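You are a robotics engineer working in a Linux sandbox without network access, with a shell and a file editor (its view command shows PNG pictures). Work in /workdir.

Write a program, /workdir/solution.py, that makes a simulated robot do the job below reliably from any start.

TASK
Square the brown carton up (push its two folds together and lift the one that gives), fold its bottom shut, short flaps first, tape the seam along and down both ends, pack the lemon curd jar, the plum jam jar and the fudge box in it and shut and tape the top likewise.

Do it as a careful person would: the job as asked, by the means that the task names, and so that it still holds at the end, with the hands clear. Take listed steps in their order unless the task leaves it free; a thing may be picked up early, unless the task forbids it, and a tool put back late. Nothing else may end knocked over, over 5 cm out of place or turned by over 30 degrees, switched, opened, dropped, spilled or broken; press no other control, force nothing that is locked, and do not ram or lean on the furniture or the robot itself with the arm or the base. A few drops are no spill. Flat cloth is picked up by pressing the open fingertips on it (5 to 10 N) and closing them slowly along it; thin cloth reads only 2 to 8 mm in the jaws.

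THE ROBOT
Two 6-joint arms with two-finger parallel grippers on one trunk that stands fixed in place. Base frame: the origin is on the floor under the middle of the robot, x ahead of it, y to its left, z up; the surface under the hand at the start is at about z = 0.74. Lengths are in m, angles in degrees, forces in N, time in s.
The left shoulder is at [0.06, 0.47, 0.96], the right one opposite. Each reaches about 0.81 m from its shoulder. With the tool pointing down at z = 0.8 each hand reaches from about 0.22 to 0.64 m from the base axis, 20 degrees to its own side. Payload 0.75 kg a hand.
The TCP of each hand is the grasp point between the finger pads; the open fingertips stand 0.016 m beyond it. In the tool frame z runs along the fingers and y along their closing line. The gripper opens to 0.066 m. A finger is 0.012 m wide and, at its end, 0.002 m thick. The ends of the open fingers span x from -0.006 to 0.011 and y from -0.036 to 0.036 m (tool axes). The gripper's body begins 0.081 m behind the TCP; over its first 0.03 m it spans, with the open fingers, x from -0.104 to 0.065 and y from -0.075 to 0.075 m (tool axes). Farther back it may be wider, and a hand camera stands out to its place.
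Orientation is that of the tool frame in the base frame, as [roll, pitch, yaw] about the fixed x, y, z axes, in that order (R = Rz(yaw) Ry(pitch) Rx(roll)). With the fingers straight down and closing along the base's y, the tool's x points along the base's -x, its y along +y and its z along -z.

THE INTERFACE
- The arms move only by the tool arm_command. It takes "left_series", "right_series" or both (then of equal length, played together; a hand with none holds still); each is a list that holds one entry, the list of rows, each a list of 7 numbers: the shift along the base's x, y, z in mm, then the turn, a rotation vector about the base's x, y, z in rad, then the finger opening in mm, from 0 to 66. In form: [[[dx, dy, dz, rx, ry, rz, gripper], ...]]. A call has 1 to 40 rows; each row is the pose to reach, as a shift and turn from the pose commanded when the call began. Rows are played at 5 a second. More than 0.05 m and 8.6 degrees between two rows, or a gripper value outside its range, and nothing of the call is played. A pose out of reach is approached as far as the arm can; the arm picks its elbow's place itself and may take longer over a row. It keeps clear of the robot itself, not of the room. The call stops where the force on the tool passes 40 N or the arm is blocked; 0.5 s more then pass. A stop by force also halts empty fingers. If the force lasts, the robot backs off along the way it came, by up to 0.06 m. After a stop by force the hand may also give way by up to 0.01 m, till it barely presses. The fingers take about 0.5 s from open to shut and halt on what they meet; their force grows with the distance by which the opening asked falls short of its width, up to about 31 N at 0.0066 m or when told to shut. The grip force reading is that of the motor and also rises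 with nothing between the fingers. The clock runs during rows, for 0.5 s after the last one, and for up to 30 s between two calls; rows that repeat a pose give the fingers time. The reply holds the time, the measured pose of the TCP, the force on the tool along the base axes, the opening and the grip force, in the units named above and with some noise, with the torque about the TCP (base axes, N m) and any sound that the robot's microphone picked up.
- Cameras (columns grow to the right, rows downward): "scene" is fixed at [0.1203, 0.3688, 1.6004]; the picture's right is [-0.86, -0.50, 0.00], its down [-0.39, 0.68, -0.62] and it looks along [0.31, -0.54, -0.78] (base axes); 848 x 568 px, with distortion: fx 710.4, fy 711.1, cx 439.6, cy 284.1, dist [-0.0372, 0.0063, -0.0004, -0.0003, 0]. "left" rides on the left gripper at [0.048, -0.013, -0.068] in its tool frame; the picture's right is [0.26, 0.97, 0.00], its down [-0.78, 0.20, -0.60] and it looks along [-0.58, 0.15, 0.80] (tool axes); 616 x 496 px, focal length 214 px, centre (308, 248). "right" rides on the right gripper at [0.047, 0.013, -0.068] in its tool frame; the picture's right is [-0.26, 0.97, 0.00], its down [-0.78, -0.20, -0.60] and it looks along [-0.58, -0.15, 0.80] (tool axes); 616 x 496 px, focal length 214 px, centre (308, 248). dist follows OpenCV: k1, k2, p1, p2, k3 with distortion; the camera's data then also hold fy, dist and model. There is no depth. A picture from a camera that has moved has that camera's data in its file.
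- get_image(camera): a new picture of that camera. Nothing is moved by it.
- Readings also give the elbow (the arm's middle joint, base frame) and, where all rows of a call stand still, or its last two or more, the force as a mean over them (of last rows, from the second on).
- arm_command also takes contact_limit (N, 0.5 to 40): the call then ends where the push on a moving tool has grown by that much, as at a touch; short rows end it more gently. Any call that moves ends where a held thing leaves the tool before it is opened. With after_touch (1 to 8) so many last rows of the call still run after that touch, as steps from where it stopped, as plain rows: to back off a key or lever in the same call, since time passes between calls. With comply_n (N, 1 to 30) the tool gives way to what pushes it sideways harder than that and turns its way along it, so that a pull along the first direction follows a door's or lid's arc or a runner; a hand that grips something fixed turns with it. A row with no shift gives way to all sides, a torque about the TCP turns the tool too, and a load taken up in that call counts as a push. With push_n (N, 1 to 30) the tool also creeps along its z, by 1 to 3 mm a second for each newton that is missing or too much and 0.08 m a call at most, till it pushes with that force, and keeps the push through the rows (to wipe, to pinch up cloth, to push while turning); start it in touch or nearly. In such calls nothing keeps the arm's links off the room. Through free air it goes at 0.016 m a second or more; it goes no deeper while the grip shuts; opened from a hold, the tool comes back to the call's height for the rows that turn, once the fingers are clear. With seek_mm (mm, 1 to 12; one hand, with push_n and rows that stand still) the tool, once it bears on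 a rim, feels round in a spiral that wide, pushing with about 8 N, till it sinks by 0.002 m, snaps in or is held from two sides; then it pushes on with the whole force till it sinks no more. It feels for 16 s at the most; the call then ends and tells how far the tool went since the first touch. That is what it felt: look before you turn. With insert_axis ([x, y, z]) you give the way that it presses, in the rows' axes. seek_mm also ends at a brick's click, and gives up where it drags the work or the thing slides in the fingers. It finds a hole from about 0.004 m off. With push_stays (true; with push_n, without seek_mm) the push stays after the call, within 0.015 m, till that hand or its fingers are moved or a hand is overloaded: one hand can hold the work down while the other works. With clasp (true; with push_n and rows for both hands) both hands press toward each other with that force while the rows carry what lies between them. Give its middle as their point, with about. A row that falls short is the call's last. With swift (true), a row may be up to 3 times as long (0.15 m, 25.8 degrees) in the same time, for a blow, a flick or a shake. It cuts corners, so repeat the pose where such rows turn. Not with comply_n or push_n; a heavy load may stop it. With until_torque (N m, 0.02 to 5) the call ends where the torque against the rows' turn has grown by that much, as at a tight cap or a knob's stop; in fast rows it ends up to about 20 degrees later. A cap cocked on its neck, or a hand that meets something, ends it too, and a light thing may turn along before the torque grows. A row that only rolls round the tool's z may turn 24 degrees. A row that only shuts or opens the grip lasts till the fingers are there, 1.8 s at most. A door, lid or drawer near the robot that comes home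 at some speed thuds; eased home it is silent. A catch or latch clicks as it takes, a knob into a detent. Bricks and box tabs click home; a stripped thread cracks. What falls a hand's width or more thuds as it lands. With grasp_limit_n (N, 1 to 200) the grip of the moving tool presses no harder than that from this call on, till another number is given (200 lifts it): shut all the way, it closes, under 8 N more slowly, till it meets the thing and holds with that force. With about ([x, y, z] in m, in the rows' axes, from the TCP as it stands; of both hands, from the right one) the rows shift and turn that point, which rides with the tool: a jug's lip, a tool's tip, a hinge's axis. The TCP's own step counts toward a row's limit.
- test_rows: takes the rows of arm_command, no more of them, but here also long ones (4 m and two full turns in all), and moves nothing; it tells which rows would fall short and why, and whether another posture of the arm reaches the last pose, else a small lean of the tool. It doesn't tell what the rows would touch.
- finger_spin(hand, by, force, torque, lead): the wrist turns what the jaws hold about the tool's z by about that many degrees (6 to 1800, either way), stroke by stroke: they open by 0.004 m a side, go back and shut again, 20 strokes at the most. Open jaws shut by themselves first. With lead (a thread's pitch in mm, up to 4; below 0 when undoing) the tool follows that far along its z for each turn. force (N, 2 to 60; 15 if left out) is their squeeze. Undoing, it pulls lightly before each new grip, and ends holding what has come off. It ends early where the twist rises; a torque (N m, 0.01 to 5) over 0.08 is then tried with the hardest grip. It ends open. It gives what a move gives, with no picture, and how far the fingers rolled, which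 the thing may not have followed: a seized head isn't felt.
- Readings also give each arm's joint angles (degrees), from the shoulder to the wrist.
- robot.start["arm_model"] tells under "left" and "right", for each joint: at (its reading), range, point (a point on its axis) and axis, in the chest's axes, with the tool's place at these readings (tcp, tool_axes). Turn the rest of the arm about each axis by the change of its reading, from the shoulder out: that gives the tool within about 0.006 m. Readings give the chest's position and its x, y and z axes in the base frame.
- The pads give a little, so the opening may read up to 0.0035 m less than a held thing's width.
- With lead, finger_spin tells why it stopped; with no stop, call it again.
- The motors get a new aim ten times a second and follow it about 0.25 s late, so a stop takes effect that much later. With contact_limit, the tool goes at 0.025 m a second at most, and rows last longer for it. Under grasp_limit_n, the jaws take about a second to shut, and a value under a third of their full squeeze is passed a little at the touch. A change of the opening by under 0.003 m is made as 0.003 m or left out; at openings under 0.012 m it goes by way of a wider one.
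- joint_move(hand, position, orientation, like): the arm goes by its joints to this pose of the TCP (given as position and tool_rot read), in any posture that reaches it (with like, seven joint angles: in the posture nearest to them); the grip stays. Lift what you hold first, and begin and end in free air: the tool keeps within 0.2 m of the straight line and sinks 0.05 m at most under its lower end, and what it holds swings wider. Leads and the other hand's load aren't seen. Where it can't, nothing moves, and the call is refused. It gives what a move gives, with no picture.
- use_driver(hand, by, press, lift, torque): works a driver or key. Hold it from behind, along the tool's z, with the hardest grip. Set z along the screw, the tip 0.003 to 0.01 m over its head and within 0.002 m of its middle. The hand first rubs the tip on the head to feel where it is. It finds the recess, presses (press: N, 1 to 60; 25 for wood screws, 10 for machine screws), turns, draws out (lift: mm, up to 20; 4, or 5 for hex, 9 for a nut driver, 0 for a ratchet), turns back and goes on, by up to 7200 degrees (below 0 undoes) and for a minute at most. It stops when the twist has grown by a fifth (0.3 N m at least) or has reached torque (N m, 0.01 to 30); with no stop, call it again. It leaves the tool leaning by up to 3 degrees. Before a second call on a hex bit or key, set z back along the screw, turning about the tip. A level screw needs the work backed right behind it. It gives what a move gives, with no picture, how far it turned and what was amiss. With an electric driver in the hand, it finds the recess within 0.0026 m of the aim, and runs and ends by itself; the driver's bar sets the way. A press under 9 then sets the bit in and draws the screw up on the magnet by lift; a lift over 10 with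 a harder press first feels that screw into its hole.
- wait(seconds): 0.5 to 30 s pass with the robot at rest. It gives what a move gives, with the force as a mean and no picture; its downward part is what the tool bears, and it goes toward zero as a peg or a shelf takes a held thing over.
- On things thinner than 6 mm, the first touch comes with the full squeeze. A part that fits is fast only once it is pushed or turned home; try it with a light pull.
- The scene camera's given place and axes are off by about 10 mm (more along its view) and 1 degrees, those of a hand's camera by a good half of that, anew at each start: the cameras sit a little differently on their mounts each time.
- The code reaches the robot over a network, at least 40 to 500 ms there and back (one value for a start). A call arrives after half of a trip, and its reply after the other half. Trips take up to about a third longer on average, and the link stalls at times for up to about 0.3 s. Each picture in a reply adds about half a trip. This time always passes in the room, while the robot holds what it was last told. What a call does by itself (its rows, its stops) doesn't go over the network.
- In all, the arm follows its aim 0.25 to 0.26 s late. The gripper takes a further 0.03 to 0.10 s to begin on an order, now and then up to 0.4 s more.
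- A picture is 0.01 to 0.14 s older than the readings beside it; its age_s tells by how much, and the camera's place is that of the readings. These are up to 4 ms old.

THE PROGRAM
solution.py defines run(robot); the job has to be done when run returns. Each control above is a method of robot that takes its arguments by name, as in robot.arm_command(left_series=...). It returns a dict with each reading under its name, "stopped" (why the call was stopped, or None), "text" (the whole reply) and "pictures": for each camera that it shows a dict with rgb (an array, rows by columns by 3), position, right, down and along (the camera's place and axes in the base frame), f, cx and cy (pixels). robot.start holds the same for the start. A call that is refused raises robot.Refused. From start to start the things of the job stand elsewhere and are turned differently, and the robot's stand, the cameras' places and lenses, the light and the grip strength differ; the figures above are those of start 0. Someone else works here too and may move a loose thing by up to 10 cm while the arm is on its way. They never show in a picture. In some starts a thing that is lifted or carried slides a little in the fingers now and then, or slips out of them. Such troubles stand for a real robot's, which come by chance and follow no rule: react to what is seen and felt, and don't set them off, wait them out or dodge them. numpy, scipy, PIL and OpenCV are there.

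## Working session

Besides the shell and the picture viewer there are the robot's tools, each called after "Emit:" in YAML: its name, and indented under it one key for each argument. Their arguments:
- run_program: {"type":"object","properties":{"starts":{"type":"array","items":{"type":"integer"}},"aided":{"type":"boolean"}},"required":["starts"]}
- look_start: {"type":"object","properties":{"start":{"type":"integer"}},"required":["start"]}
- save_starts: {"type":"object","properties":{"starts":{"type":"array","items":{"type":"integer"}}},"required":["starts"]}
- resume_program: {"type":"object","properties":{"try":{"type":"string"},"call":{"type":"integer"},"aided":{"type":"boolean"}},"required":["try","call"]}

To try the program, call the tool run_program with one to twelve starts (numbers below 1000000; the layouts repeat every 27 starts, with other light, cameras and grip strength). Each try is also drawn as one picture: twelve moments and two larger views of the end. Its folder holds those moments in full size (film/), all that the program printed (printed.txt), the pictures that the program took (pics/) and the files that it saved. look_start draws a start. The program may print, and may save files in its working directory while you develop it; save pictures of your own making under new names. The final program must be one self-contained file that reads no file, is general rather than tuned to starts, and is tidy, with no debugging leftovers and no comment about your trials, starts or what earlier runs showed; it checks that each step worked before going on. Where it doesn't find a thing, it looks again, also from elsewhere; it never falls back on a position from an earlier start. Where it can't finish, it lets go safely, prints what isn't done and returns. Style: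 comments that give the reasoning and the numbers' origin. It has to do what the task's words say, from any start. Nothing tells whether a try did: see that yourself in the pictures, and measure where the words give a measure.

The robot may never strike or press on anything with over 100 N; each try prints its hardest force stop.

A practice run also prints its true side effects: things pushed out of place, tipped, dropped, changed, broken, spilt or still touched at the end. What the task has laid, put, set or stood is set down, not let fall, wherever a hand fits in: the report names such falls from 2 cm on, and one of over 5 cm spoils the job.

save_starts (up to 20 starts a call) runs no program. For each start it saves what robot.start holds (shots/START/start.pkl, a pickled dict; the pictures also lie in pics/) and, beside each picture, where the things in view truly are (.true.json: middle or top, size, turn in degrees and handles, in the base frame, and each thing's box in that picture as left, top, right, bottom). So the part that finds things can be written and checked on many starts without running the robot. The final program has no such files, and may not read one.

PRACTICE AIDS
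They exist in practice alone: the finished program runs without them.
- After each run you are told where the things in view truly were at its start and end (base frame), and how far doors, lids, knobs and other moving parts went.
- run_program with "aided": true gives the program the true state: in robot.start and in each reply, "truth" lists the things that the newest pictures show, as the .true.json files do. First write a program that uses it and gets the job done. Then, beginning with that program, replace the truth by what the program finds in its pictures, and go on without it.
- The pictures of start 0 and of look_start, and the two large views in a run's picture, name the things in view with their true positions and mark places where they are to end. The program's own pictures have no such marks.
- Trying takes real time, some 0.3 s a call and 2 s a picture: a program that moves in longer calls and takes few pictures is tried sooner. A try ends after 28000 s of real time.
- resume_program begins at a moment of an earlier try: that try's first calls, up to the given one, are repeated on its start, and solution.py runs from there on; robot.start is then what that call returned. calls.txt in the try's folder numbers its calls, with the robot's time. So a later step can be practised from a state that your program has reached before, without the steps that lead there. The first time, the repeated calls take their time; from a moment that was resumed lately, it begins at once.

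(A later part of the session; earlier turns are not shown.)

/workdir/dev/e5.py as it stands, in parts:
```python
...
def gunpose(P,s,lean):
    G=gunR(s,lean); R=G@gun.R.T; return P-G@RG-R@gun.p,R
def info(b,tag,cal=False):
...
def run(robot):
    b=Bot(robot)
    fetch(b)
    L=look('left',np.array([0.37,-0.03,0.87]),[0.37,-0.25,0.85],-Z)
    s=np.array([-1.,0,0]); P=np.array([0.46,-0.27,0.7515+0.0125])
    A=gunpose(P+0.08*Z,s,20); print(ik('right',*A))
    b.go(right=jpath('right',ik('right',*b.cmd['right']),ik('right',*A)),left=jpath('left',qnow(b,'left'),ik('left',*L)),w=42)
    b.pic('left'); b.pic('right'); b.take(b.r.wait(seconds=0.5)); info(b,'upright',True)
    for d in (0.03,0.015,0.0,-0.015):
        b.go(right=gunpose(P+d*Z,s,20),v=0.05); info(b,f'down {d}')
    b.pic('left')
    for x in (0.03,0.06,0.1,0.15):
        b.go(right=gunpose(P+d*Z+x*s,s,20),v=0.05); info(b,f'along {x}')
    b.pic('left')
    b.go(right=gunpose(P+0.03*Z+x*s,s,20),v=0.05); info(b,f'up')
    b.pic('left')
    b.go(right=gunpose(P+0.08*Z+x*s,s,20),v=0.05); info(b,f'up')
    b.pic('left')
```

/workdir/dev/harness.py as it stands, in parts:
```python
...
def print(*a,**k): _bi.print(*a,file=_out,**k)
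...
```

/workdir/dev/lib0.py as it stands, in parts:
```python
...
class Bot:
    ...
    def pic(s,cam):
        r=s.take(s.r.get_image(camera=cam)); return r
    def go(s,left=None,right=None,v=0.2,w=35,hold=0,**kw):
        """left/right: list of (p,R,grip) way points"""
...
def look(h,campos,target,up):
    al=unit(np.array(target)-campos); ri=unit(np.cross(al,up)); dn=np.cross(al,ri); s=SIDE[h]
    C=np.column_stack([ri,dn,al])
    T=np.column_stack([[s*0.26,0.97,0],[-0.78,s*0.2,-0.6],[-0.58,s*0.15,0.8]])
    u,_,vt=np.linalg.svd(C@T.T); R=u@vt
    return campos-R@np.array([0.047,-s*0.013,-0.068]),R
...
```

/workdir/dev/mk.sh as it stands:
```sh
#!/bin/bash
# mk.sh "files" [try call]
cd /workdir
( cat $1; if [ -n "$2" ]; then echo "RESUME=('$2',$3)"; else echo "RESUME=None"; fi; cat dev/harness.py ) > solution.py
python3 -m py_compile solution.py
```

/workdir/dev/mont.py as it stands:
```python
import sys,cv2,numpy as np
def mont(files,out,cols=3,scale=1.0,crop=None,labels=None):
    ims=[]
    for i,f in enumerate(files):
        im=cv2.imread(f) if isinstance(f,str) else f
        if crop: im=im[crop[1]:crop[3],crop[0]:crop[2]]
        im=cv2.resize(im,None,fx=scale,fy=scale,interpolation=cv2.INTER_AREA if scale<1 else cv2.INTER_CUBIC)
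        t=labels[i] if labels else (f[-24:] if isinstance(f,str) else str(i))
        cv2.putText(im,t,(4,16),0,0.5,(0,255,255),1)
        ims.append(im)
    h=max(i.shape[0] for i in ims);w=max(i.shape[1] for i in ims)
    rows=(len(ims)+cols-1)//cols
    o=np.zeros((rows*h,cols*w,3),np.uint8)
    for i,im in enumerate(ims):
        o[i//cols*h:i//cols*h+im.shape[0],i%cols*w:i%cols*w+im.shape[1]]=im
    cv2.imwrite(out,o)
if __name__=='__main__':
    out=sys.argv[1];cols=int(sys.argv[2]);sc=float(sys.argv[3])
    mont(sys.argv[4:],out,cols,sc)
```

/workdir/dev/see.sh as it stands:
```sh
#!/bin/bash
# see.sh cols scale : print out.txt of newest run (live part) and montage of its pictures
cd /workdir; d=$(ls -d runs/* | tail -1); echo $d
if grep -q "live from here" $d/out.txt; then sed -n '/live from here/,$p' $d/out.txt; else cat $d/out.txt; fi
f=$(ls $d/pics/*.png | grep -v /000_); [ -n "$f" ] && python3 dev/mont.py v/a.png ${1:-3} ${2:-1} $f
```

Emit:
run_program:
  starts: [24]
  aided: true

```text
start 24: the program ran to its end; ended at 50 s after 26 calls; force stops 0; side effects: gift gun is still touched; picture: runs/014_start24/film.png
truly, at the start (base frame, m): brown carton middle [0.366, -0.131, 0.742], turned -92.0 degrees; lemon curd jar middle [0.314, 0.168, 0.772], turned 81.0 degrees; brown carton inside top [0.324, -0.13, 0.818], turned -92.0 degrees; plum jam jar middle [0.59, -0.029, 0.772], turned 49.0 degrees; fudge box middle [0.463, 0.082, 0.757], turned 105.0 degrees; brown carton back wall middle [0.36, -0.281, 0.751], turned to 178.0 degrees (shut 90.0, open 0.0); brown carton left wall middle [0.367, -0.101, 0.748], turned to 2.0 degrees (shut 90.0, open 0.0); brown carton front top flap middle [0.452, -0.134, 0.742],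 turned to 0.0 degrees (shut 90.0, open 0.0); brown carton back top flap middle [0.446, -0.284, 0.751], turned to 0.0 degrees (shut 90.0, open 0.0); brown carton left top flap middle [0.449, -0.104, 0.748], turned to 0.0 degrees (shut 90.0, open 0.0); brown carton front bottom flap middle [0.279, -0.128, 0.742], turned to 0.0 degrees (shut 90.0, open 0.0); brown carton back bottom flap middle [0.274, -0.278, 0.751], turned to 0.0 degrees (shut 90.0, open 0.0); brown carton left bottom flap middle [0.284, -0.098, 0.748], turned to 0.0 degrees (shut 90.0, open 0.0); red tape gun middle [0.46, -0.494, 0.769], turned 10.0 degrees; carton leaflet middle [0.781, -0.137, 0.873], turned -97.0 degrees
truly, at the end (base frame, m): brown carton middle [0.366, -0.131, 0.742], turned -92.0 degrees; lemon curd jar middle [0.314, 0.168, 0.772], turned 81.0 degrees; brown carton inside top [0.324, -0.13, 0.818], turned -92.0 degrees; plum jam jar middle [0.59, -0.029, 0.772], turned 49.0 degrees; fudge box middle [0.463, 0.082, 0.757], turned 105.0 degrees; red tape gun middle [0.304, -0.274, 0.985], turned 0.0 degrees; brown carton left wall middle [0.367, -0.101, 0.748], turned to 2.0 degrees (shut 90.0, open 0.0); brown carton left top flap middle [0.449, -0.104, 0.748], turned to 0.0 degrees (shut 90.0, open 0.0); brown carton left bottom flap middle [0.284, -0.098, 0.748], turned to 0.0 degrees (shut 90.0, open 0.0); brown carton front top flap middle [0.452, -0.134, 0.742], turned to 0.0 degrees (shut 90.0, open 0.0); brown carton front bottom flap middle [0.279, -0.128, 0.742], turned to -0.0 degrees (shut 90.0, open 0.0); brown carton back wall middle [0.36, -0.281, 0.751], turned to 178.0 degrees (shut 90.0, open 0.0); brown carton back top flap middle [0.446, -0.284, 0.751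], turned to 0.3 degrees (shut 90.0, open 0.0); brown carton back bottom flap middle [0.274, -0.278, 0.751], turned to 0.1 degrees (shut 90.0, open 0.0); carton leaflet middle [0.781, -0.137, 0.873], turned -97.0 degrees
truly, parts that move: brown carton back wall turns from 90 (shut) to 0 (open) degrees: 178 at the start, 178 to 178 on the way, 178 at the end; brown carton left wall turns from 90 (shut) to 0 (open) degrees: 2 at the start, 2 to 2 on the way, 2 at the end; brown carton front top flap turns from 90 (shut) to 0 (open) degrees: 0 at the start, 0 to 0 on the way, 0 at the end; brown carton back top flap turns from 90 (shut) to 0 (open) degrees: 0 at the start, 0 to 0.5 on the way, 0.3 at the end; brown carton left top flap turns from 90 (shut) to 0 (open) degrees: 0 at the start, 0 to 0 on the way, 0 at the end; brown carton front bottom flap turns from 90 (shut) to 0 (open) degrees: 0 at the start, 0 to 0 on the way, -0 at the end; brown carton back bottom flap turns from 90 (shut) to 0 (open) degrees: 0 at the start, 0 to 0.1 on the way, 0.1 at the end; brown carton left bottom flap turns from 90 (shut) to 0 (open) degrees: 0 at the start, 0 to 0 on the way, 0 at the end
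```

```bash
cd /workdir; dev/see.sh 3 0.9
```

```text
runs/014_start24
[6] shut t=14.2 e=[-0.  2.  5.] er=[-1.  1. -0.] F=[ 3. -0.  4.] M=[0.26, 0.26, -0.12] w=22.3 ff=21.3 roller est [ 526. -537.  608.] true [ 609. -517.  769.] slip [  0. -55.   1.] C[0.366, -0.131, 0.742] yaw-92.0 tilt0 lw=2 
[7] lift t=19.2 e=[  2.  -1. -17.] er=[-1.  4. -0.] F=[ 3. -1. -8.] M=[-0.12, 0.11, 0.0] w=21.8 ff=19.6 roller est [ 599. -522.  867.] true [ 620. -532.  876.] slip [ 0. -3. -4.] C[0.366, -0.131, 0.742] yaw-92.0 tilt0 lw=2 rw=2 
[8] lift t=21.0 e=[  2.  -0. -15.] er=[-1.  4. -0.] F=[ 4. -0. -8.] M=[-0.17, 0.03, -0.02] w=21.8 ff=19.6 roller est [ 600. -522.  869.] true [ 618. -532.  876.] slip [ 3. -3. -4.] C[0.366, -0.131, 0.742] yaw-92.0 tilt0 lw=2 rw=2 
[ 14.9209  -5.464    0.     110.5146  38.4572  53.0037 -99.3571]
[12] upright t=32.0 e=[ 1. -0. -9.] er=[-0.  3.  0.] F=[ 8.  2. -2.] M=[-0.02, 0.32, 0.1] w=21.8 ff=19.9 roller est [ 450. -271.  833.] true [ 451. -308.  822.] slip [-4. -8.  1.] CAL [ 0.0471 -0.0124  0.0416] [ -3.0325 -45.9113  -2.5011] C[0.366, -0.131, 0.742] yaw-92.0 tilt0 lw=2 
[13] down 0.03 t=33.7 e=[-2.  0.  0.] er=[0. 2. 1.] F=[ 0.  1. -0.] M=[0.01, 0.26, 0.15] w=21.8 ff=20.3 roller est [ 451. -269.  793.] true [ 443. -267.  791.] slip [-2.  0. -1.] C[0.366, -0.131, 0.742] yaw-92.0 tilt0 lw=2 
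[14] down 0.015 t=35.0 e=[-2. -0.  1.] er=[0. 2. 1.] F=[ 0.  0. -1.] M=[0.0, 0.25, 0.16] w=21.8 ff=19.7 roller est [ 451. -269.  779.] true [ 444. -265.  777.] slip [ 0.  1. -1.] C[0.366, -0.131, 0.742] yaw-92.0 tilt0 lw=2 
[15] down 0.0 t=36.2 e=[-2.  0.  3.] er=[0. 1. 1.] F=[-1. -1.  3.] M=[-0.08, 0.21, 0.18] w=21.8 ff=20.3 roller est [ 453. -268.  766.] true [ 445. -263.  765.] slip [-1.  1. -1.] C[0.366, -0.131, 0.745] yaw-92.0 tilt2 lw=2 
[16] down -0.015 t=37.4 e=[ 2.  3. 16.] er=[ 1. -1.  1.] F=[ 1. -1. 15.] M=[-0.11, -0.03, 0.11] w=21.8 ff=19.9 roller est [ 466. -262.  766.] true [ 456. -259.  763.] slip [-1.  0. -1.] C[0.366, -0.131, 0.745] yaw-92.0 tilt2 lw=2 
[18] along 0.03 t=39.3 e=[ 6. -0. 10.] er=[ 0. -1.  2.] F=[ 6. -0.  8.] M=[0.09, -0.67, 0.12] w=23.0 ff=21.7 roller est [ 441. -268.  760.] true [ 451. -261.  764.] slip [-1.  1.  5.] C[0.366, -0.131, 0.745] yaw-92.0 tilt2 lw=2 
[19] along 0.06 t=40.8 e=[ 7. -1. 10.] er=[ 0. -2.  2.] F=[5. 0. 7.] M=[-0.02, -0.66, 0.02] w=23.0 ff=21.9 roller est [ 413. -269.  760.] true [ 423. -262.  765.] slip [-1.  1.  5.] C[0.366, -0.131, 0.745] yaw-92.0 tilt2 lw=2 
[20] along 0.1 t=42.4 e=[ 6. -0.  9.] er=[ 0. -2.  2.] F=[5. 0. 6.] M=[0.05, -0.6, 0.15] w=23.0 ff=22.2 roller est [ 372. -268.  759.] true [ 382. -262.  765.] slip [-0.  1.  5.] C[0.366, -0.131, 0.745] yaw-92.0 tilt2 lw=2 
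[21] along 0.15 t=44.2 e=[5. 1. 8.] er=[ 0. -1.  2.] F=[5. 1. 4.] M=[0.14, -0.43, 0.08] w=23.1 ff=21.8 roller est [ 319. -267.  758.] true [ 332. -262.  765.] slip [-1.  1.  5.] C[0.366, -0.131, 0.745] yaw-92.0 tilt2 lw=2 
[23] up t=47.1 e=[-3. -1. -6.] er=[-0.  3.  1.] F=[ 2.  2. -9.] M=[0.11, 0.12, -0.14] w=21.8 ff=21.7 roller est [ 297. -271.  786.] true [ 295. -270.  788.] slip [1. 1. 0.] C[0.366, -0.131, 0.742] yaw-92.0 tilt0 lw=2 
[25] up t=49.5 e=[-2. -1. -8.] er=[-0.  3.  1.] F=[ 3.  2. -9.] M=[0.13, 0.13, -0.13] w=21.8 ff=21.9 roller est [ 297. -271.  835.] true [ 298. -274.  836.] slip [ 1. -0.  0.] C[0.366, -0.131, 0.742] yaw-92.0 tilt0 lw=2 
```

View /workdir/v/a.png

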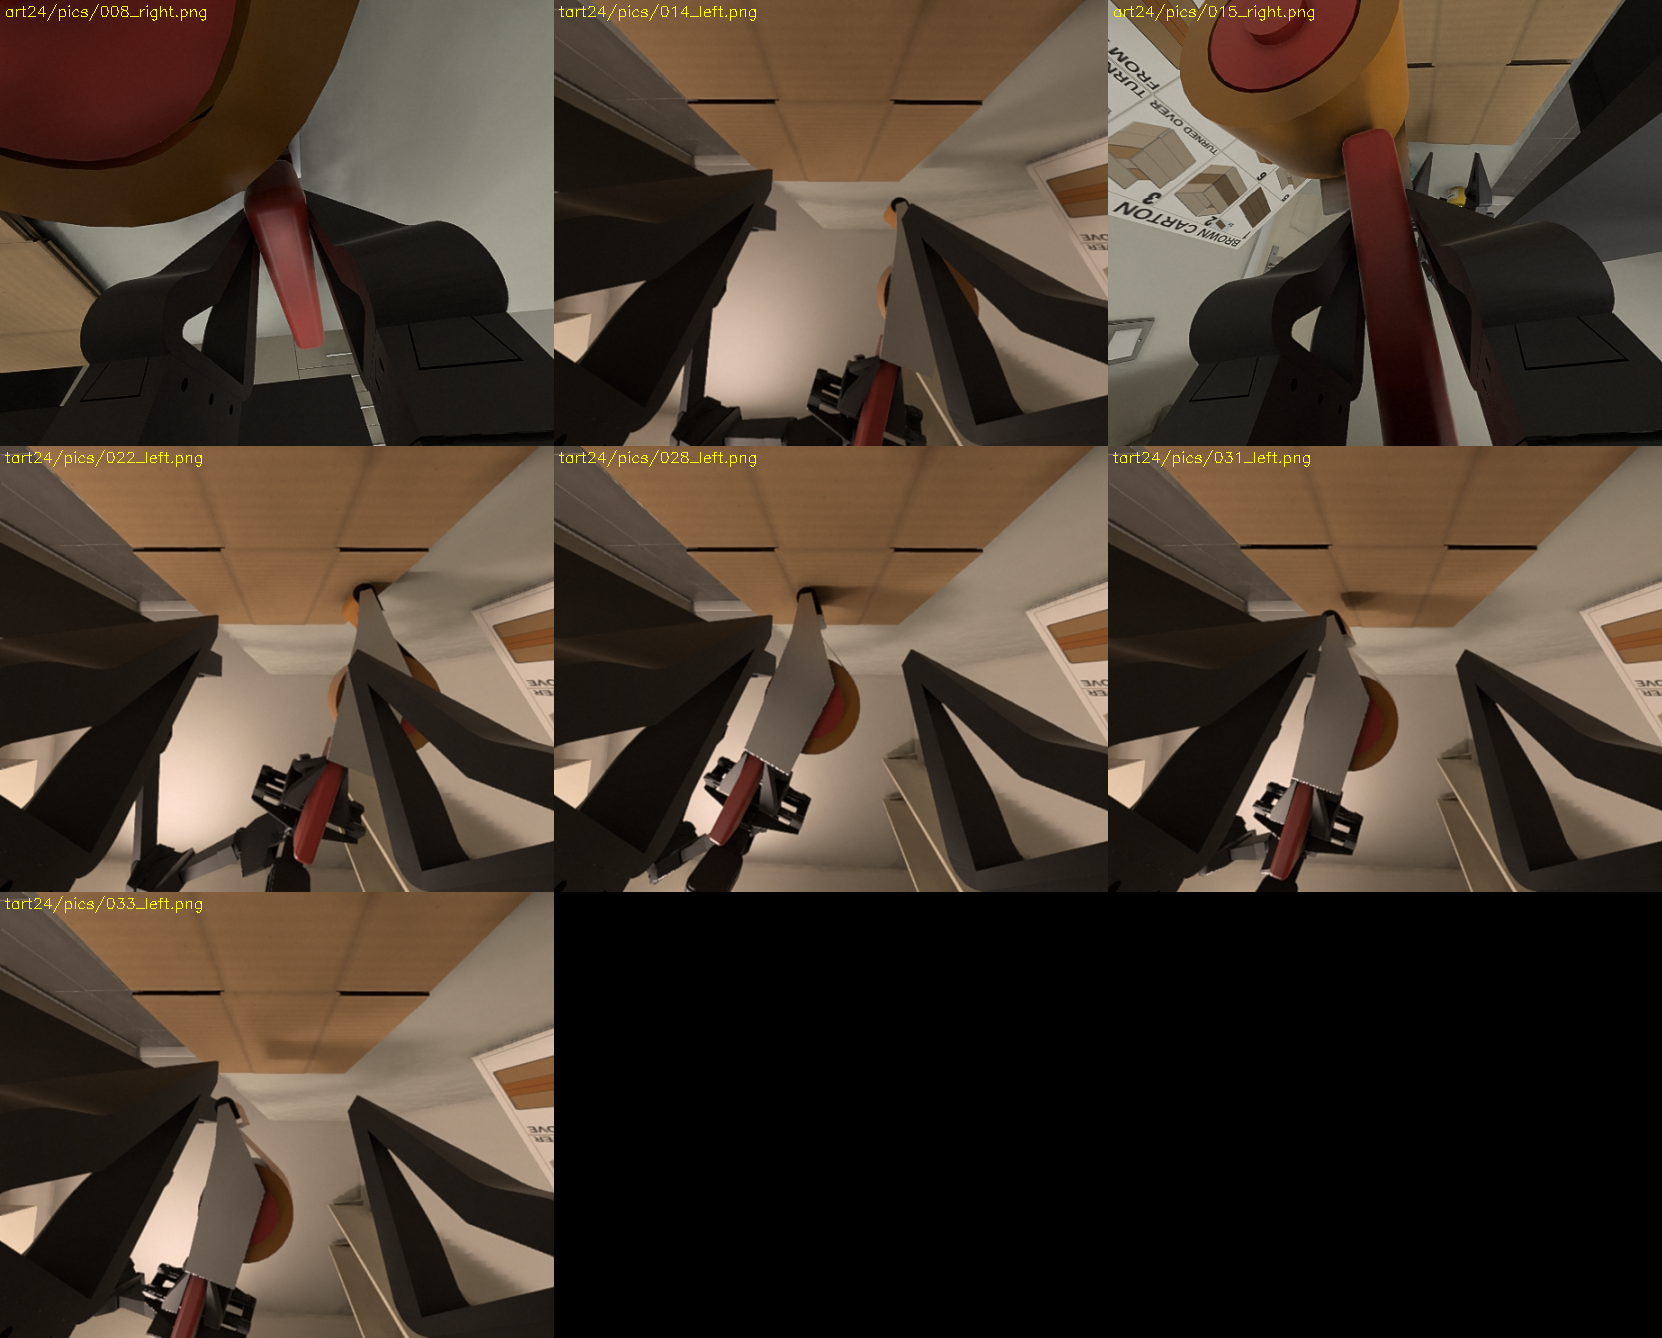

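```bash
cd /workdir; python3 - <<'E'
import cv2,numpy as np,sys,glob
sys.path.insert(0,'dev')
from mont import mont
d='runs/014_start24/'
print(sorted(glob.glob(d+'film/*')))
f=lambda im:np.clip((im/255.)**0.8*300,0,255).astype(np.uint8)
L=[f(cv2.imread(d+'pics/'+n)[100:300,190:470][::-1,::-1].copy()) for n in('022_left.png','028_left.png','031_left.png','033_left.png')]
mont(L,'v/a.png',2,3)
E
```

```text
['runs/014_start24/film/00_0s.png', 'runs/014_start24/film/01_8s.png', 'runs/014_start24/film/02_8s.png', 'runs/014_start24/film/03_14s.png', 'runs/014_start24/film/04_21s.png', 'runs/014_start24/film/05_30s.png', 'runs/014_start24/film/06_30s.png', 'runs/014_start24/film/07_35s.png', 'runs/014_start24/film/08_41s.png', 'runs/014_start24/film/09_47s.png', 'runs/014_start24/film/10_47s.png', 'runs/014_start24/film/11_50s.png']
```

View /workdir/v/a.png

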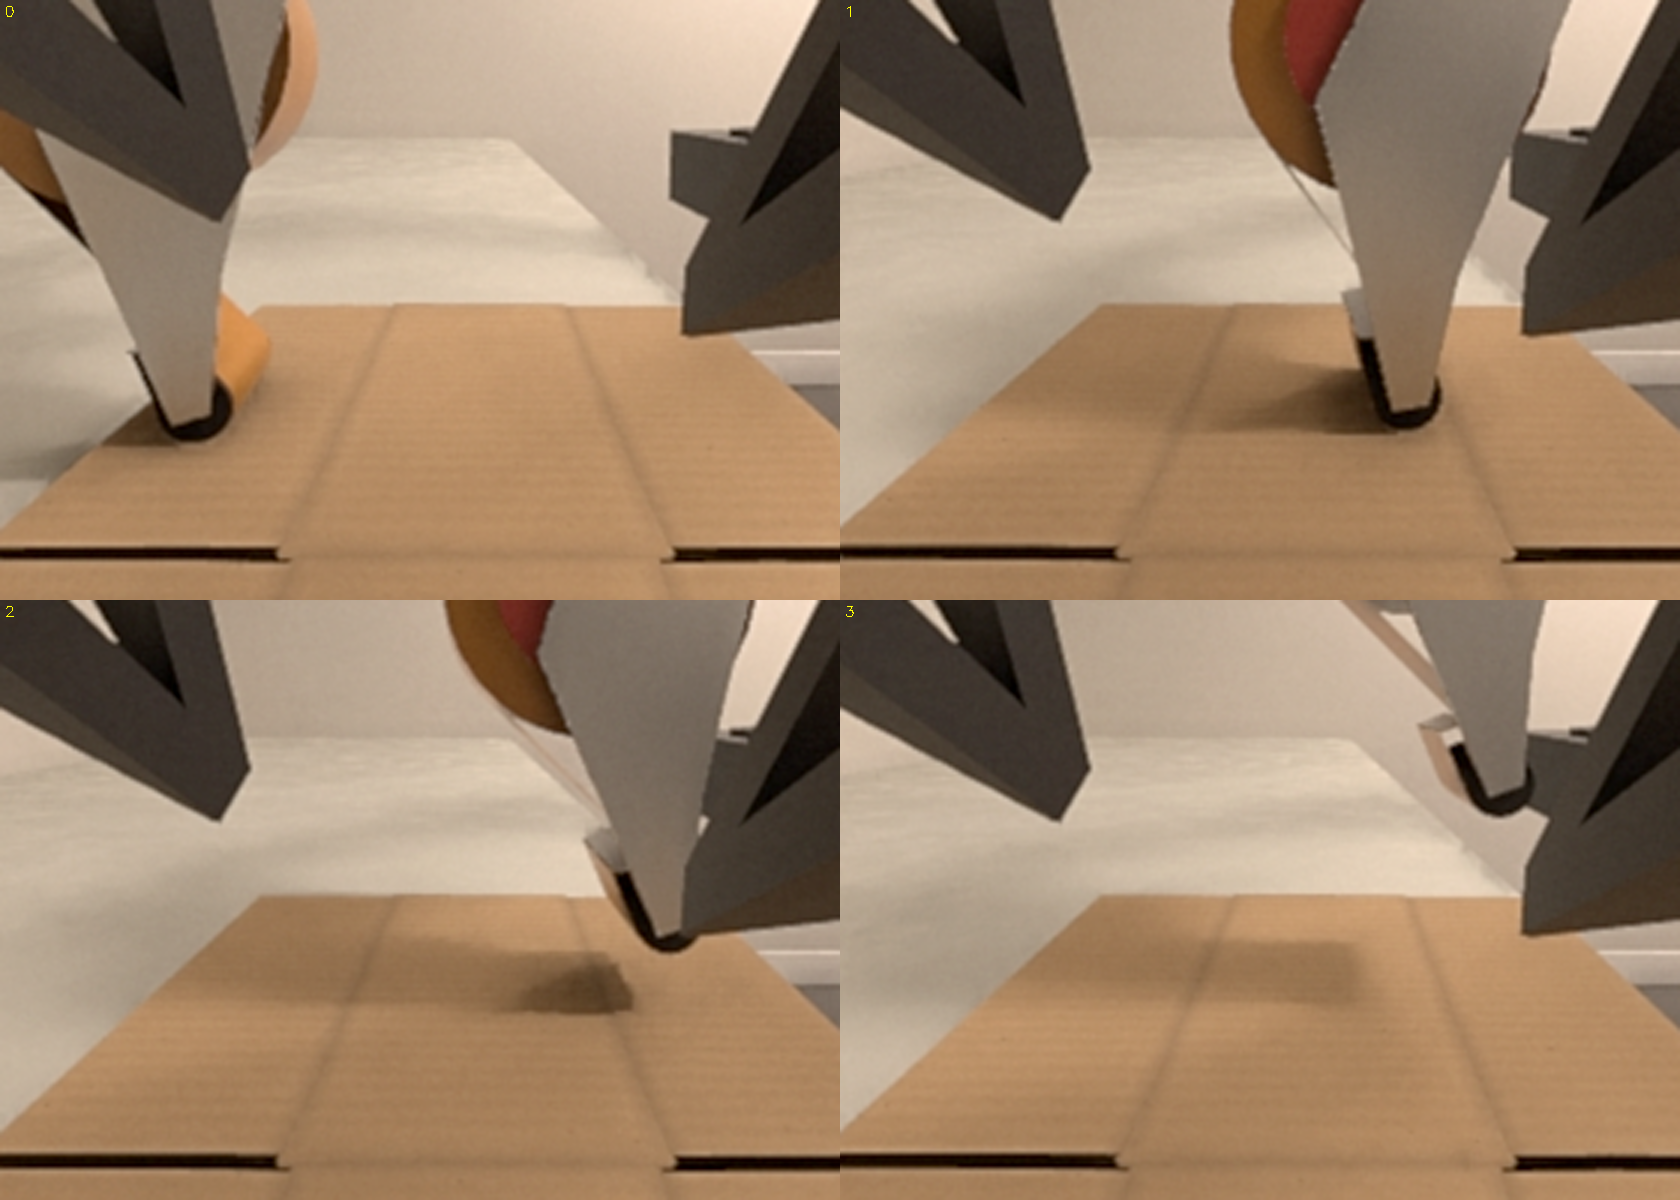

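View /workdir/runs/014_start24/film.png

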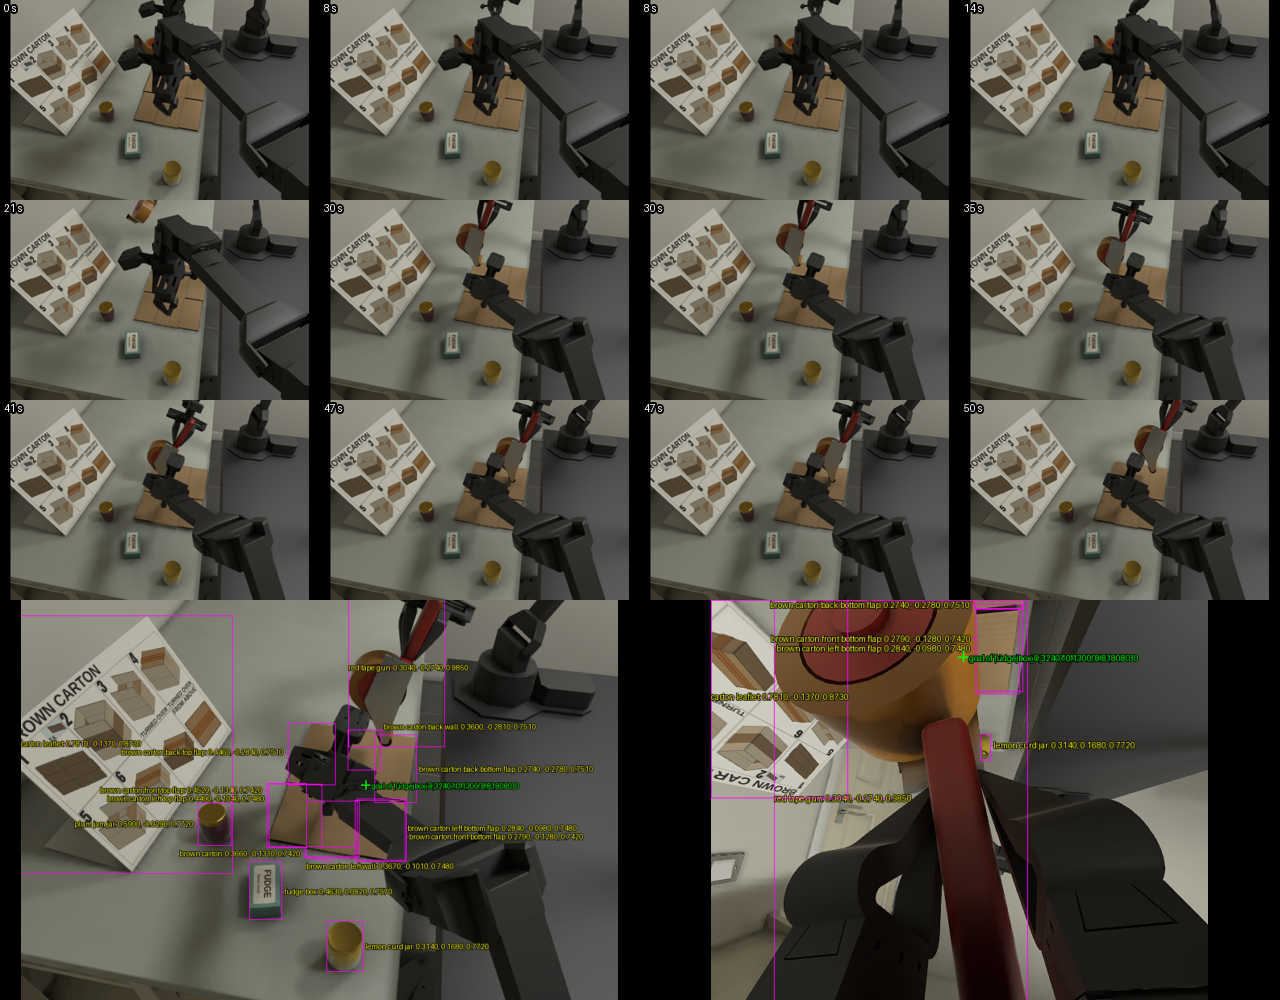

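```bash
cd /workdir; python3 - <<'E'
s=open('dev/e5.py').read()
i=s.index("    for d in (0.03,0.015")
s=s[:i]+'''    P=np.array([0.375,-0.27,0.764])
    for lean in (0,-20,-35,-43):
        b.go(right=gunpose(P+0.04*Z,s,lean),v=0.1); info(b,f'over {lean}')
        b.go(right=gunpose(P-0.012*Z,s,lean),v=0.05,hold=3); info(b,f'press {lean}')
        b.pic('left')
        b.go(right=gunpose(P-0.012*Z+0.04*s,s,lean),v=0.05); info(b,f'along {lean}')
        b.go(right=gunpose(P+0.04*Z+0.04*s,s,lean),v=0.05); info(b,f'up {lean}')
        b.pic('left')
'''
open('dev/e5.py','w').write(s)
E
cat > dev/zoom.py <<'E'
import cv2,numpy as np,sys,glob
sys.path.insert(0,'/workdir/dev')
from mont import mont
# zoom.py cam x0 y0 x1 y1 cols scale flip
d=sorted(glob.glob('/workdir/runs/*'))[-1]; cam=sys.argv[1]; x0,y0,x1,y1,cols=map(int,sys.argv[2:7]); sc=float(sys.argv[7]); fl=len(sys.argv)>8
f=lambda im:np.clip((im/255.)**0.8*290,0,255).astype(np.uint8)
F=[n for n in sorted(glob.glob(d+f'/pics/*_{cam}.png')) if '/000_' not in n]
L=[f(cv2.imread(n)[y0:y1,x0:x1]) for n in F]
if fl: L=[i[::-1,::-1].copy() for i in L]
mont(L,'/workdir/v/a.png',cols,sc,labels=[n[-13:] for n in F])
E
./dev/mk.sh "dev/lib0.py dev/e5.py" 014_start24 12; python3 dev/mock.py 24; sed -n 10,14p runs/014*/calls.txt
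```

```text
mock done 36 calls 56 s
10 30.0 s get_image
11 30.5 s get_image
12 32.0 s wait
13 33.7 s arm_command
14 35.0 s arm_commandMOCK call 20 right {'q2 limit'} [-22.  73.   0.  35.  60.  77.   2.]
MOCK call 25 right {'q2 limit', 'reach'} [-22.  72.   0.  36.  55.  81.  10.]
MOCK call 26 right {'reach'} [-22.  72.   0.  36.  55.  81.  10.]
MOCK call 28 right {'q2 limit', 'stretched', 'reach'} [-22.  80.   0.  35.  53.  79.   9.]
MOCK call 29 right {'q2 limit'} [-22.  71.   0.  42.  53.  80.  10.]
MOCK call 31 right {'q2 limit', 'stretched', 'reach'} [-22.  80.   0.  27.  51.  85.  18.]
MOCK call 32 right {'reach'} [-22.  80.   0.  27.  51.  85.  18.]
MOCK call 34 right {'reach'} [-22.  80.   0.  27.  51.  85.  18.]
MOCK call 35 right {'q2 limit', 'stretched', 'reach'} [-22.  81.   0.  31.  49.  85.  19.]
```

Emit:
resume_program:
  try: "014_start24"
  call: 12
  aided: true

```text
start 24: the program ran to its end; ended at 69 s after 24 calls; force stops 0; side effects: gift gun is still touched; picture: runs/015_start24/film.png
truly, at the start (base frame, m): brown carton middle [0.366, -0.131, 0.742], turned -92.0 degrees; lemon curd jar middle [0.314, 0.168, 0.772], turned 81.0 degrees; brown carton inside top [0.324, -0.13, 0.818], turned -92.0 degrees; plum jam jar middle [0.59, -0.029, 0.772], turned 49.0 degrees; fudge box middle [0.463, 0.082, 0.757], turned 105.0 degrees; brown carton back wall middle [0.36, -0.281, 0.751], turned to 178.0 degrees (shut 90.0, open 0.0); brown carton left wall middle [0.367, -0.101, 0.748], turned to 2.0 degrees (shut 90.0, open 0.0); brown carton front top flap middle [0.452, -0.134, 0.742], turned to 0.0 degrees (shut 90.0, open 0.0); brown carton back top flap middle [0.446, -0.284, 0.751], turned to 0.0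 degrees (shut 90.0, open 0.0); brown carton left top flap middle [0.449, -0.104, 0.748], turned to 0.0 degrees (shut 90.0, open 0.0); brown carton front bottom flap middle [0.279, -0.128, 0.742], turned to 0.0 degrees (shut 90.0, open 0.0); brown carton back bottom flap middle [0.274, -0.278, 0.751], turned to 0.0 degrees (shut 90.0, open 0.0); brown carton left bottom flap middle [0.284, -0.098, 0.748], turned to 0.0 degrees (shut 90.0, open 0.0); red tape gun middle [0.46, -0.494, 0.769], turned 10.0 degrees; carton leaflet middle [0.781, -0.137, 0.873], turned -97.0 degrees
truly, at the end (base frame, m): brown carton middle [0.365, -0.131, 0.742], turned -92.0 degrees; lemon curd jar middle [0.314, 0.168, 0.772], turned 81.0 degrees; brown carton inside top [0.323, -0.129, 0.818], turned -92.0 degrees; plum jam jar middle [0.59, -0.029, 0.772], turned 49.0 degrees; fudge box middle [0.463, 0.082, 0.757], turned 105.0 degrees; red tape gun middle [0.465, -0.276, 0.846], turned -177.0 degrees; brown carton left wall middle [0.367, -0.101, 0.748], turned to 2.0 degrees (shut 90.0, open 0.0); brown carton left top flap middle [0.449, -0.104, 0.748], turned to 0.0 degrees (shut 90.0, open 0.0); brown carton left bottom flap middle [0.284, -0.097, 0.748], turned to 0.0 degrees (shut 90.0, open 0.0); brown carton front top flap middle [0.452, -0.135, 0.742], turned to 0.0 degrees (shut 90.0, open 0.0); brown carton front bottom flap middle [0.279, -0.127, 0.742], turned to 0.0 degrees (shut 90.0, open 0.0); brown carton back top flap middle [0.445, -0.284, 0.751], turned to 0.5 degrees (shut 90.0, open 0.0); brown carton back wall middle [0.359, -0.281, 0.751], turned to 178.0 degrees (shut 90.0, open 0.0); brown carton back bottom flap middle [0.273, -0.277, 0.751], turned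 to 0.3 degrees (shut 90.0, open 0.0); carton leaflet middle [0.781, -0.137, 0.873], turned -97.0 degrees
truly, parts that move: brown carton back wall turns from 90 (shut) to 0 (open) degrees: 178 at the start, 178 to 178 on the way, 178 at the end; brown carton left wall turns from 90 (shut) to 0 (open) degrees: 2 at the start, 2 to 2 on the way, 2 at the end; brown carton front top flap turns from 90 (shut) to 0 (open) degrees: 0 at the start, 0 to 0 on the way, 0 at the end; brown carton back top flap turns from 90 (shut) to 0 (open) degrees: 0 at the start, 0 to 0.8 on the way, 0.5 at the end; brown carton left top flap turns from 90 (shut) to 0 (open) degrees: 0 at the start, 0 to 0 on the way, 0 at the end; brown carton front bottom flap turns from 90 (shut) to 0 (open) degrees: 0 at the start, 0 to 0 on the way, 0 at the end; brown carton back bottom flap turns from 90 (shut) to 0 (open) degrees: 0 at the start, 0 to 0.3 on the way, 0.3 at the end; brown carton left bottom flap turns from 90 (shut) to 0 (open) degrees: 0 at the start, 0 to 0 on the way, 0 at the end
```

```bash
cd /workdir; dev/see.sh 3 0.9; python3 dev/zoom.py left 210 100 470 280 4 1.8 f
```

```text
runs/015_start24
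======== live from here
[12] upright t=32.0 e=[ 1. -0. -9.] er=[-0.  3.  0.] F=[ 8.  2. -2.] M=[-0.02, 0.32, 0.1] w=21.8 ff=19.9 roller est [ 450. -271.  833.] true [ 451. -308.  822.] slip [-4. -8.  1.] CAL [ 0.0471 -0.0124  0.0416] [ -3.0325 -45.9113  -2.5011] C[0.366, -0.131, 0.742] yaw-92.0 tilt0 lw=2 
[13] over 0 t=33.9 e=[-3. -2. -3.] er=[-0.  2.  1.] F=[-5. -0. -4.] M=[0.0, -0.05, -0.01] w=21.8 ff=19.8 roller est [ 366. -273.  802.] true [ 360. -280.  798.] slip [-0. -1. -2.] C[0.366, -0.131, 0.742] yaw-92.0 tilt0 lw=2 
[14] press 0 t=36.5 e=[ 3.  2. 13.] er=[ 2.  1. -1.] F=[ 3.  0. 11.] M=[-0.1, 0.46, 0.15] w=22.1 ff=20.6 roller est [ 374. -261.  766.] true [ 360. -275.  765.] slip [-1. -4. -3.] C[0.366, -0.131, 0.745] yaw-92.0 tilt2 lw=2 
[16] along 0 t=38.7 e=[ 3. -0.  4.] er=[ 1.  2. -1.] F=[7. 0. 4.] M=[0.01, 0.4, 0.1] w=23.5 ff=22.7 roller est [ 329. -265.  758.] true [ 300. -293.  765.] slip [ 3. -9. -8.] C[0.366, -0.131, 0.745] yaw-92.0 tilt2 lw=2 
[17] up 0 t=40.7 e=[ -1.  -2. -10.] er=[0. 3. 0.] F=[ 2. -0. -9.] M=[0.1, -0.03, -0.11] w=22.3 ff=21.1 roller est [ 323. -272.  796.] true [ 310. -281.  795.] slip [-1. -2. -4.] C[0.366, -0.131, 0.742] yaw-92.0 tilt0 lw=2 
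[19] over -20 t=43.3 e=[-2. -1. -3.] er=[0. 1. 0.] F=[-9. -1. -4.] M=[0.1, -0.14, -0.14] w=21.9 ff=19.6 roller est [ 368. -271.  804.] true [ 364. -278.  799.] slip [ 3. -2. -2.] C[0.366, -0.131, 0.742] yaw-92.0 tilt0 lw=2 
[20] press -20 t=46.0 e=[ 4. -3.  9.] er=[ 1.  2. -2.] F=[ 2. -0.  6.] M=[0.06, 0.51, 0.08] w=22.4 ff=21.2 roller est [ 374. -267.  764.] true [ 360. -281.  766.] slip [ 0. -4. -5.] C[0.366, -0.131, 0.745] yaw-92.0 tilt2 lw=2 
[22] along -20 t=48.2 e=[ 4. -3.  1.] er=[ 0.  4. -2.] F=[10.  1.  4.] M=[-0.06, 0.78, 0.18] w=23.0 ff=22.4 roller est [ 328. -267.  760.] true [ 310. -281.  767.] slip [ 0. -4. -7.] C[0.366, -0.131, 0.745] yaw-92.0 tilt2 lw=2 
[23] up -20 t=50.2 e=[ -1.  -1. -14.] er=[0. 3. 0.] F=[ 2.  1. -8.] M=[0.17, -0.15, -0.13] w=21.9 ff=19.7 roller est [ 324. -271.  796.] true [ 320. -280.  791.] slip [ 2. -2. -2.] C[0.366, -0.131, 0.742] yaw-92.0 tilt0 lw=2 
[25] over -35 t=52.5 e=[-1. -1. -4.] er=[0. 1. 0.] F=[-12.  -1.  -4.] M=[-0.07, -0.22, -0.04] w=21.9 ff=20.2 roller est [ 371. -271.  803.] true [ 369. -276.  794.] slip [ 4. -2. -1.] C[0.366, -0.131, 0.742] yaw-92.0 tilt0 lw=2 
[26] press -35 t=55.2 e=[ 1. -2.  9.] er=[ 1.  2. -2.] F=[ 2. -1.  8.] M=[-0.1, 0.57, 0.2] w=22.4 ff=21.5 roller est [ 371. -266.  766.] true [ 361. -275.  768.] slip [ 3. -3. -5.] C[0.366, -0.132, 0.745] yaw-92.0 tilt2 lw=2 
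[28] along -35 t=57.3 e=[ 5. -2.  9.] er=[ 2.  2. -2.] F=[ 9. -0. 10.] M=[0.01, 0.41, 0.16] w=22.4 ff=20.8 roller est [ 335. -264.  765.] true [ 324. -274.  768.] slip [ 3. -3. -5.] C[0.366, -0.132, 0.745] yaw-92.0 tilt2 lw=2 
[29] up -35 t=59.4 e=[ -2.  -2. -19.] er=[0. 3. 0.] F=[ 2.  1. -9.] M=[0.12, -0.25, -0.12] w=21.9 ff=20.0 roller est [ 326. -271.  793.] true [ 323. -277.  785.] slip [ 4. -2. -1.] C[0.366, -0.131, 0.742] yaw-92.0 tilt0 lw=2 
[31] over -43 t=61.6 e=[-1. -1. -5.] er=[0. 1. 0.] F=[-13.  -1.  -4.] M=[-0.08, -0.29, -0.11] w=21.9 ff=19.3 roller est [ 372. -271.  803.] true [ 371. -273.  793.] slip [ 6. -2. -1.] C[0.366, -0.131, 0.742] yaw-92.0 tilt0 lw=2 
[32] press -43 t=64.2 e=[ 6. -2. 26.] er=[ 2.  1. -2.] F=[ 1. -1. 21.] M=[-0.12, 0.65, 0.2] w=22.3 ff=19.6 roller est [ 379. -262.  780.] true [ 372. -267.  778.] slip [ 7. -3. -4.] C[0.366, -0.132, 0.745] yaw-92.0 tilt2 lw=2 
[34] along -43 t=66.4 e=[11. -4. 27.] er=[ 3. -1. -2.] F=[10. -1. 22.] M=[0.16, 0.26, 0.16] w=21.9 ff=19.9 roller est [ 347. -259.  778.] true [ 345. -272.  772.] slip [ 5. -5. -1.] C[0.365, -0.131, 0.745] yaw-92.0 tilt2 lw=2 
[35] up -43 t=68.4 e=[ -2.  -2. -21.] er=[ 0.  3. -0.] F=[  3.   0. -10.] M=[0.05, -0.28, -0.14] w=21.9 ff=20.4 roller est [ 327. -270.  792.] true [ 329. -275.  783.] slip [ 7. -2. -0.] C[0.365, -0.131, 0.742] yaw-92.0 tilt0 lw=2 
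```

View /workdir/v/a.png

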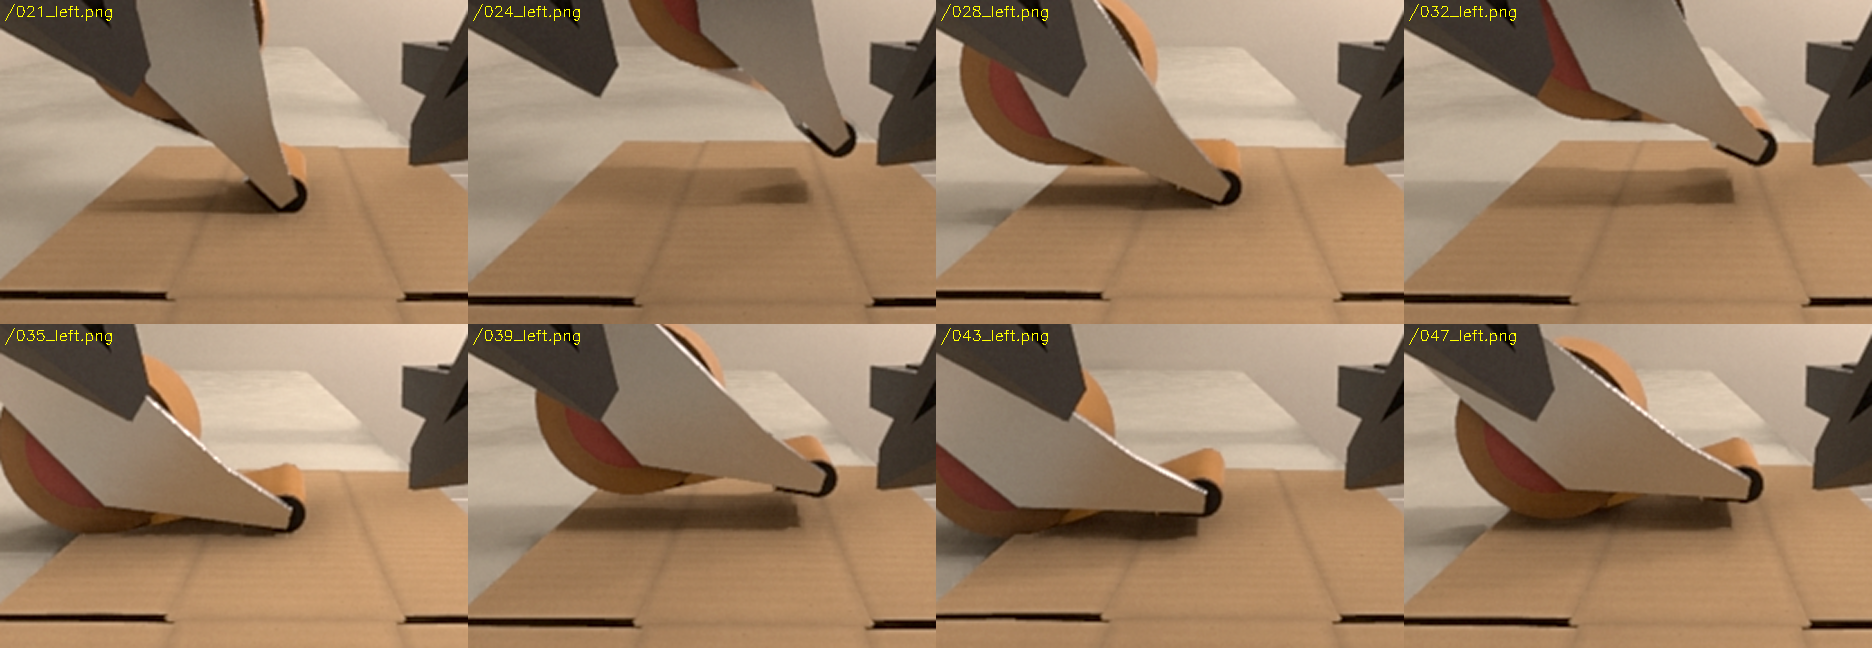

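```bash
cd /workdir; python3 - <<'E'
s=open('dev/e5.py').read()
i=s.index("    P=np.array([0.375")
s=s[:i]+'''    L=look('left',np.array([0.37,0.10,0.87]),[0.37,-0.12,0.85],-Z)
    P=np.array([0.385,-0.105,0.761])
    b.go(left=L,right=gunpose(P+0.06*Z,s,10))
    for lean,d in ((10,1),(45,1),(62,1),(45,-1),(-30,-1)):
        b.go(right=gunpose(P+0.04*Z,s,lean),v=0.1); info(b,f'over {lean}')
        b.go(right=gunpose(P-0.015*Z,s,lean),v=0.05,hold=5); info(b,f'press {lean}')
        b.pic('left')
        b.go(right=gunpose(P-0.015*Z+0.05*s*d,s,lean),v=0.05); info(b,f'along {lean}')
        b.go(right=gunpose(P+0.04*Z+0.05*s*d,s,lean),v=0.05); info(b,f'up {lean}')
        b.pic('left')
'''
open('dev/e5.py','w').write(s)
E
./dev/mk.sh "dev/lib0.py dev/e5.py" 014_start24 12
```

```text
(no output)
```

Emit:
resume_program:
  try: "014_start24"
  call: 12
  aided: true

```text
start 24: the program ran to its end; ended at 82 s after 31 calls; force stops 0; side effects: gift gun is still touched; picture: runs/016_start24/film.png
truly, at the start (base frame, m): brown carton middle [0.366, -0.131, 0.742], turned -92.0 degrees; lemon curd jar middle [0.314, 0.168, 0.772], turned 81.0 degrees; brown carton inside top [0.324, -0.13, 0.818], turned -92.0 degrees; plum jam jar middle [0.59, -0.029, 0.772], turned 49.0 degrees; fudge box middle [0.463, 0.082, 0.757], turned 105.0 degrees; brown carton back wall middle [0.36, -0.281, 0.751], turned to 178.0 degrees (shut 90.0, open 0.0); brown carton left wall middle [0.367, -0.101, 0.748], turned to 2.0 degrees (shut 90.0, open 0.0); brown carton front top flap middle [0.452, -0.134, 0.742], turned to 0.0 degrees (shut 90.0, open 0.0); brown carton back top flap middle [0.446, -0.284, 0.751], turned to 0.0 degrees (shut 90.0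, open 0.0); brown carton left top flap middle [0.449, -0.104, 0.748], turned to 0.0 degrees (shut 90.0, open 0.0); brown carton front bottom flap middle [0.279, -0.128, 0.742], turned to 0.0 degrees (shut 90.0, open 0.0); brown carton back bottom flap middle [0.274, -0.278, 0.751], turned to 0.0 degrees (shut 90.0, open 0.0); brown carton left bottom flap middle [0.284, -0.098, 0.748], turned to 0.0 degrees (shut 90.0, open 0.0); red tape gun middle [0.46, -0.494, 0.769], turned 10.0 degrees; carton leaflet middle [0.781, -0.137, 0.873], turned -97.0 degrees
truly, at the end (base frame, m): brown carton middle [0.366, -0.131, 0.742], turned -92.0 degrees; lemon curd jar middle [0.314, 0.168, 0.772], turned 81.0 degrees; brown carton inside top [0.324, -0.13, 0.818], turned -92.0 degrees; plum jam jar middle [0.59, -0.029, 0.772], turned 49.0 degrees; fudge box middle [0.463, 0.082, 0.757], turned 105.0 degrees; red tape gun middle [0.416, -0.1, 0.915], turned -2.0 degrees; brown carton left wall middle [0.367, -0.101, 0.748], turned to 2.0 degrees (shut 90.0, open 0.0); brown carton left bottom flap middle [0.284, -0.098, 0.748], turned to 0.3 degrees (shut 90.0, open 0.0); brown carton left top flap middle [0.449, -0.104, 0.748], turned to 0.4 degrees (shut 90.0, open 0.0); brown carton front bottom flap middle [0.279, -0.128, 0.742], turned to 0.0 degrees (shut 90.0, open 0.0); brown carton front top flap middle [0.452, -0.135, 0.742], turned to -0.0 degrees (shut 90.0, open 0.0); brown carton back wall middle [0.36, -0.281, 0.751], turned to 178.0 degrees (shut 90.0, open 0.0); brown carton back bottom flap middle [0.274, -0.278, 0.751], turned to 0.0 degrees (shut 90.0, open 0.0); brown carton back top flap middle [0.446, -0.284, 0.751], turned to 0.0 degrees (shut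 90.0, open 0.0); carton leaflet middle [0.781, -0.137, 0.873], turned -97.0 degrees
truly, parts that move: brown carton back wall turns from 90 (shut) to 0 (open) degrees: 178 at the start, 178 to 178 on the way, 178 at the end; brown carton left wall turns from 90 (shut) to 0 (open) degrees: 2 at the start, 2 to 2 on the way, 2 at the end; brown carton front top flap turns from 90 (shut) to 0 (open) degrees: 0 at the start, 0 to 0 on the way, -0 at the end; brown carton back top flap turns from 90 (shut) to 0 (open) degrees: 0 at the start, 0 to 0 on the way, 0 at the end; brown carton left top flap turns from 90 (shut) to 0 (open) degrees: 0 at the start, 0 to 0.5 on the way, 0.4 at the end; brown carton front bottom flap turns from 90 (shut) to 0 (open) degrees: 0 at the start, 0 to 0.1 on the way, 0 at the end; brown carton back bottom flap turns from 90 (shut) to 0 (open) degrees: 0 at the start, 0 to 0 on the way, 0 at the end; brown carton left bottom flap turns from 90 (shut) to 0 (open) degrees: 0 at the start, 0 to 0.3 on the way, 0.3 at the end
```

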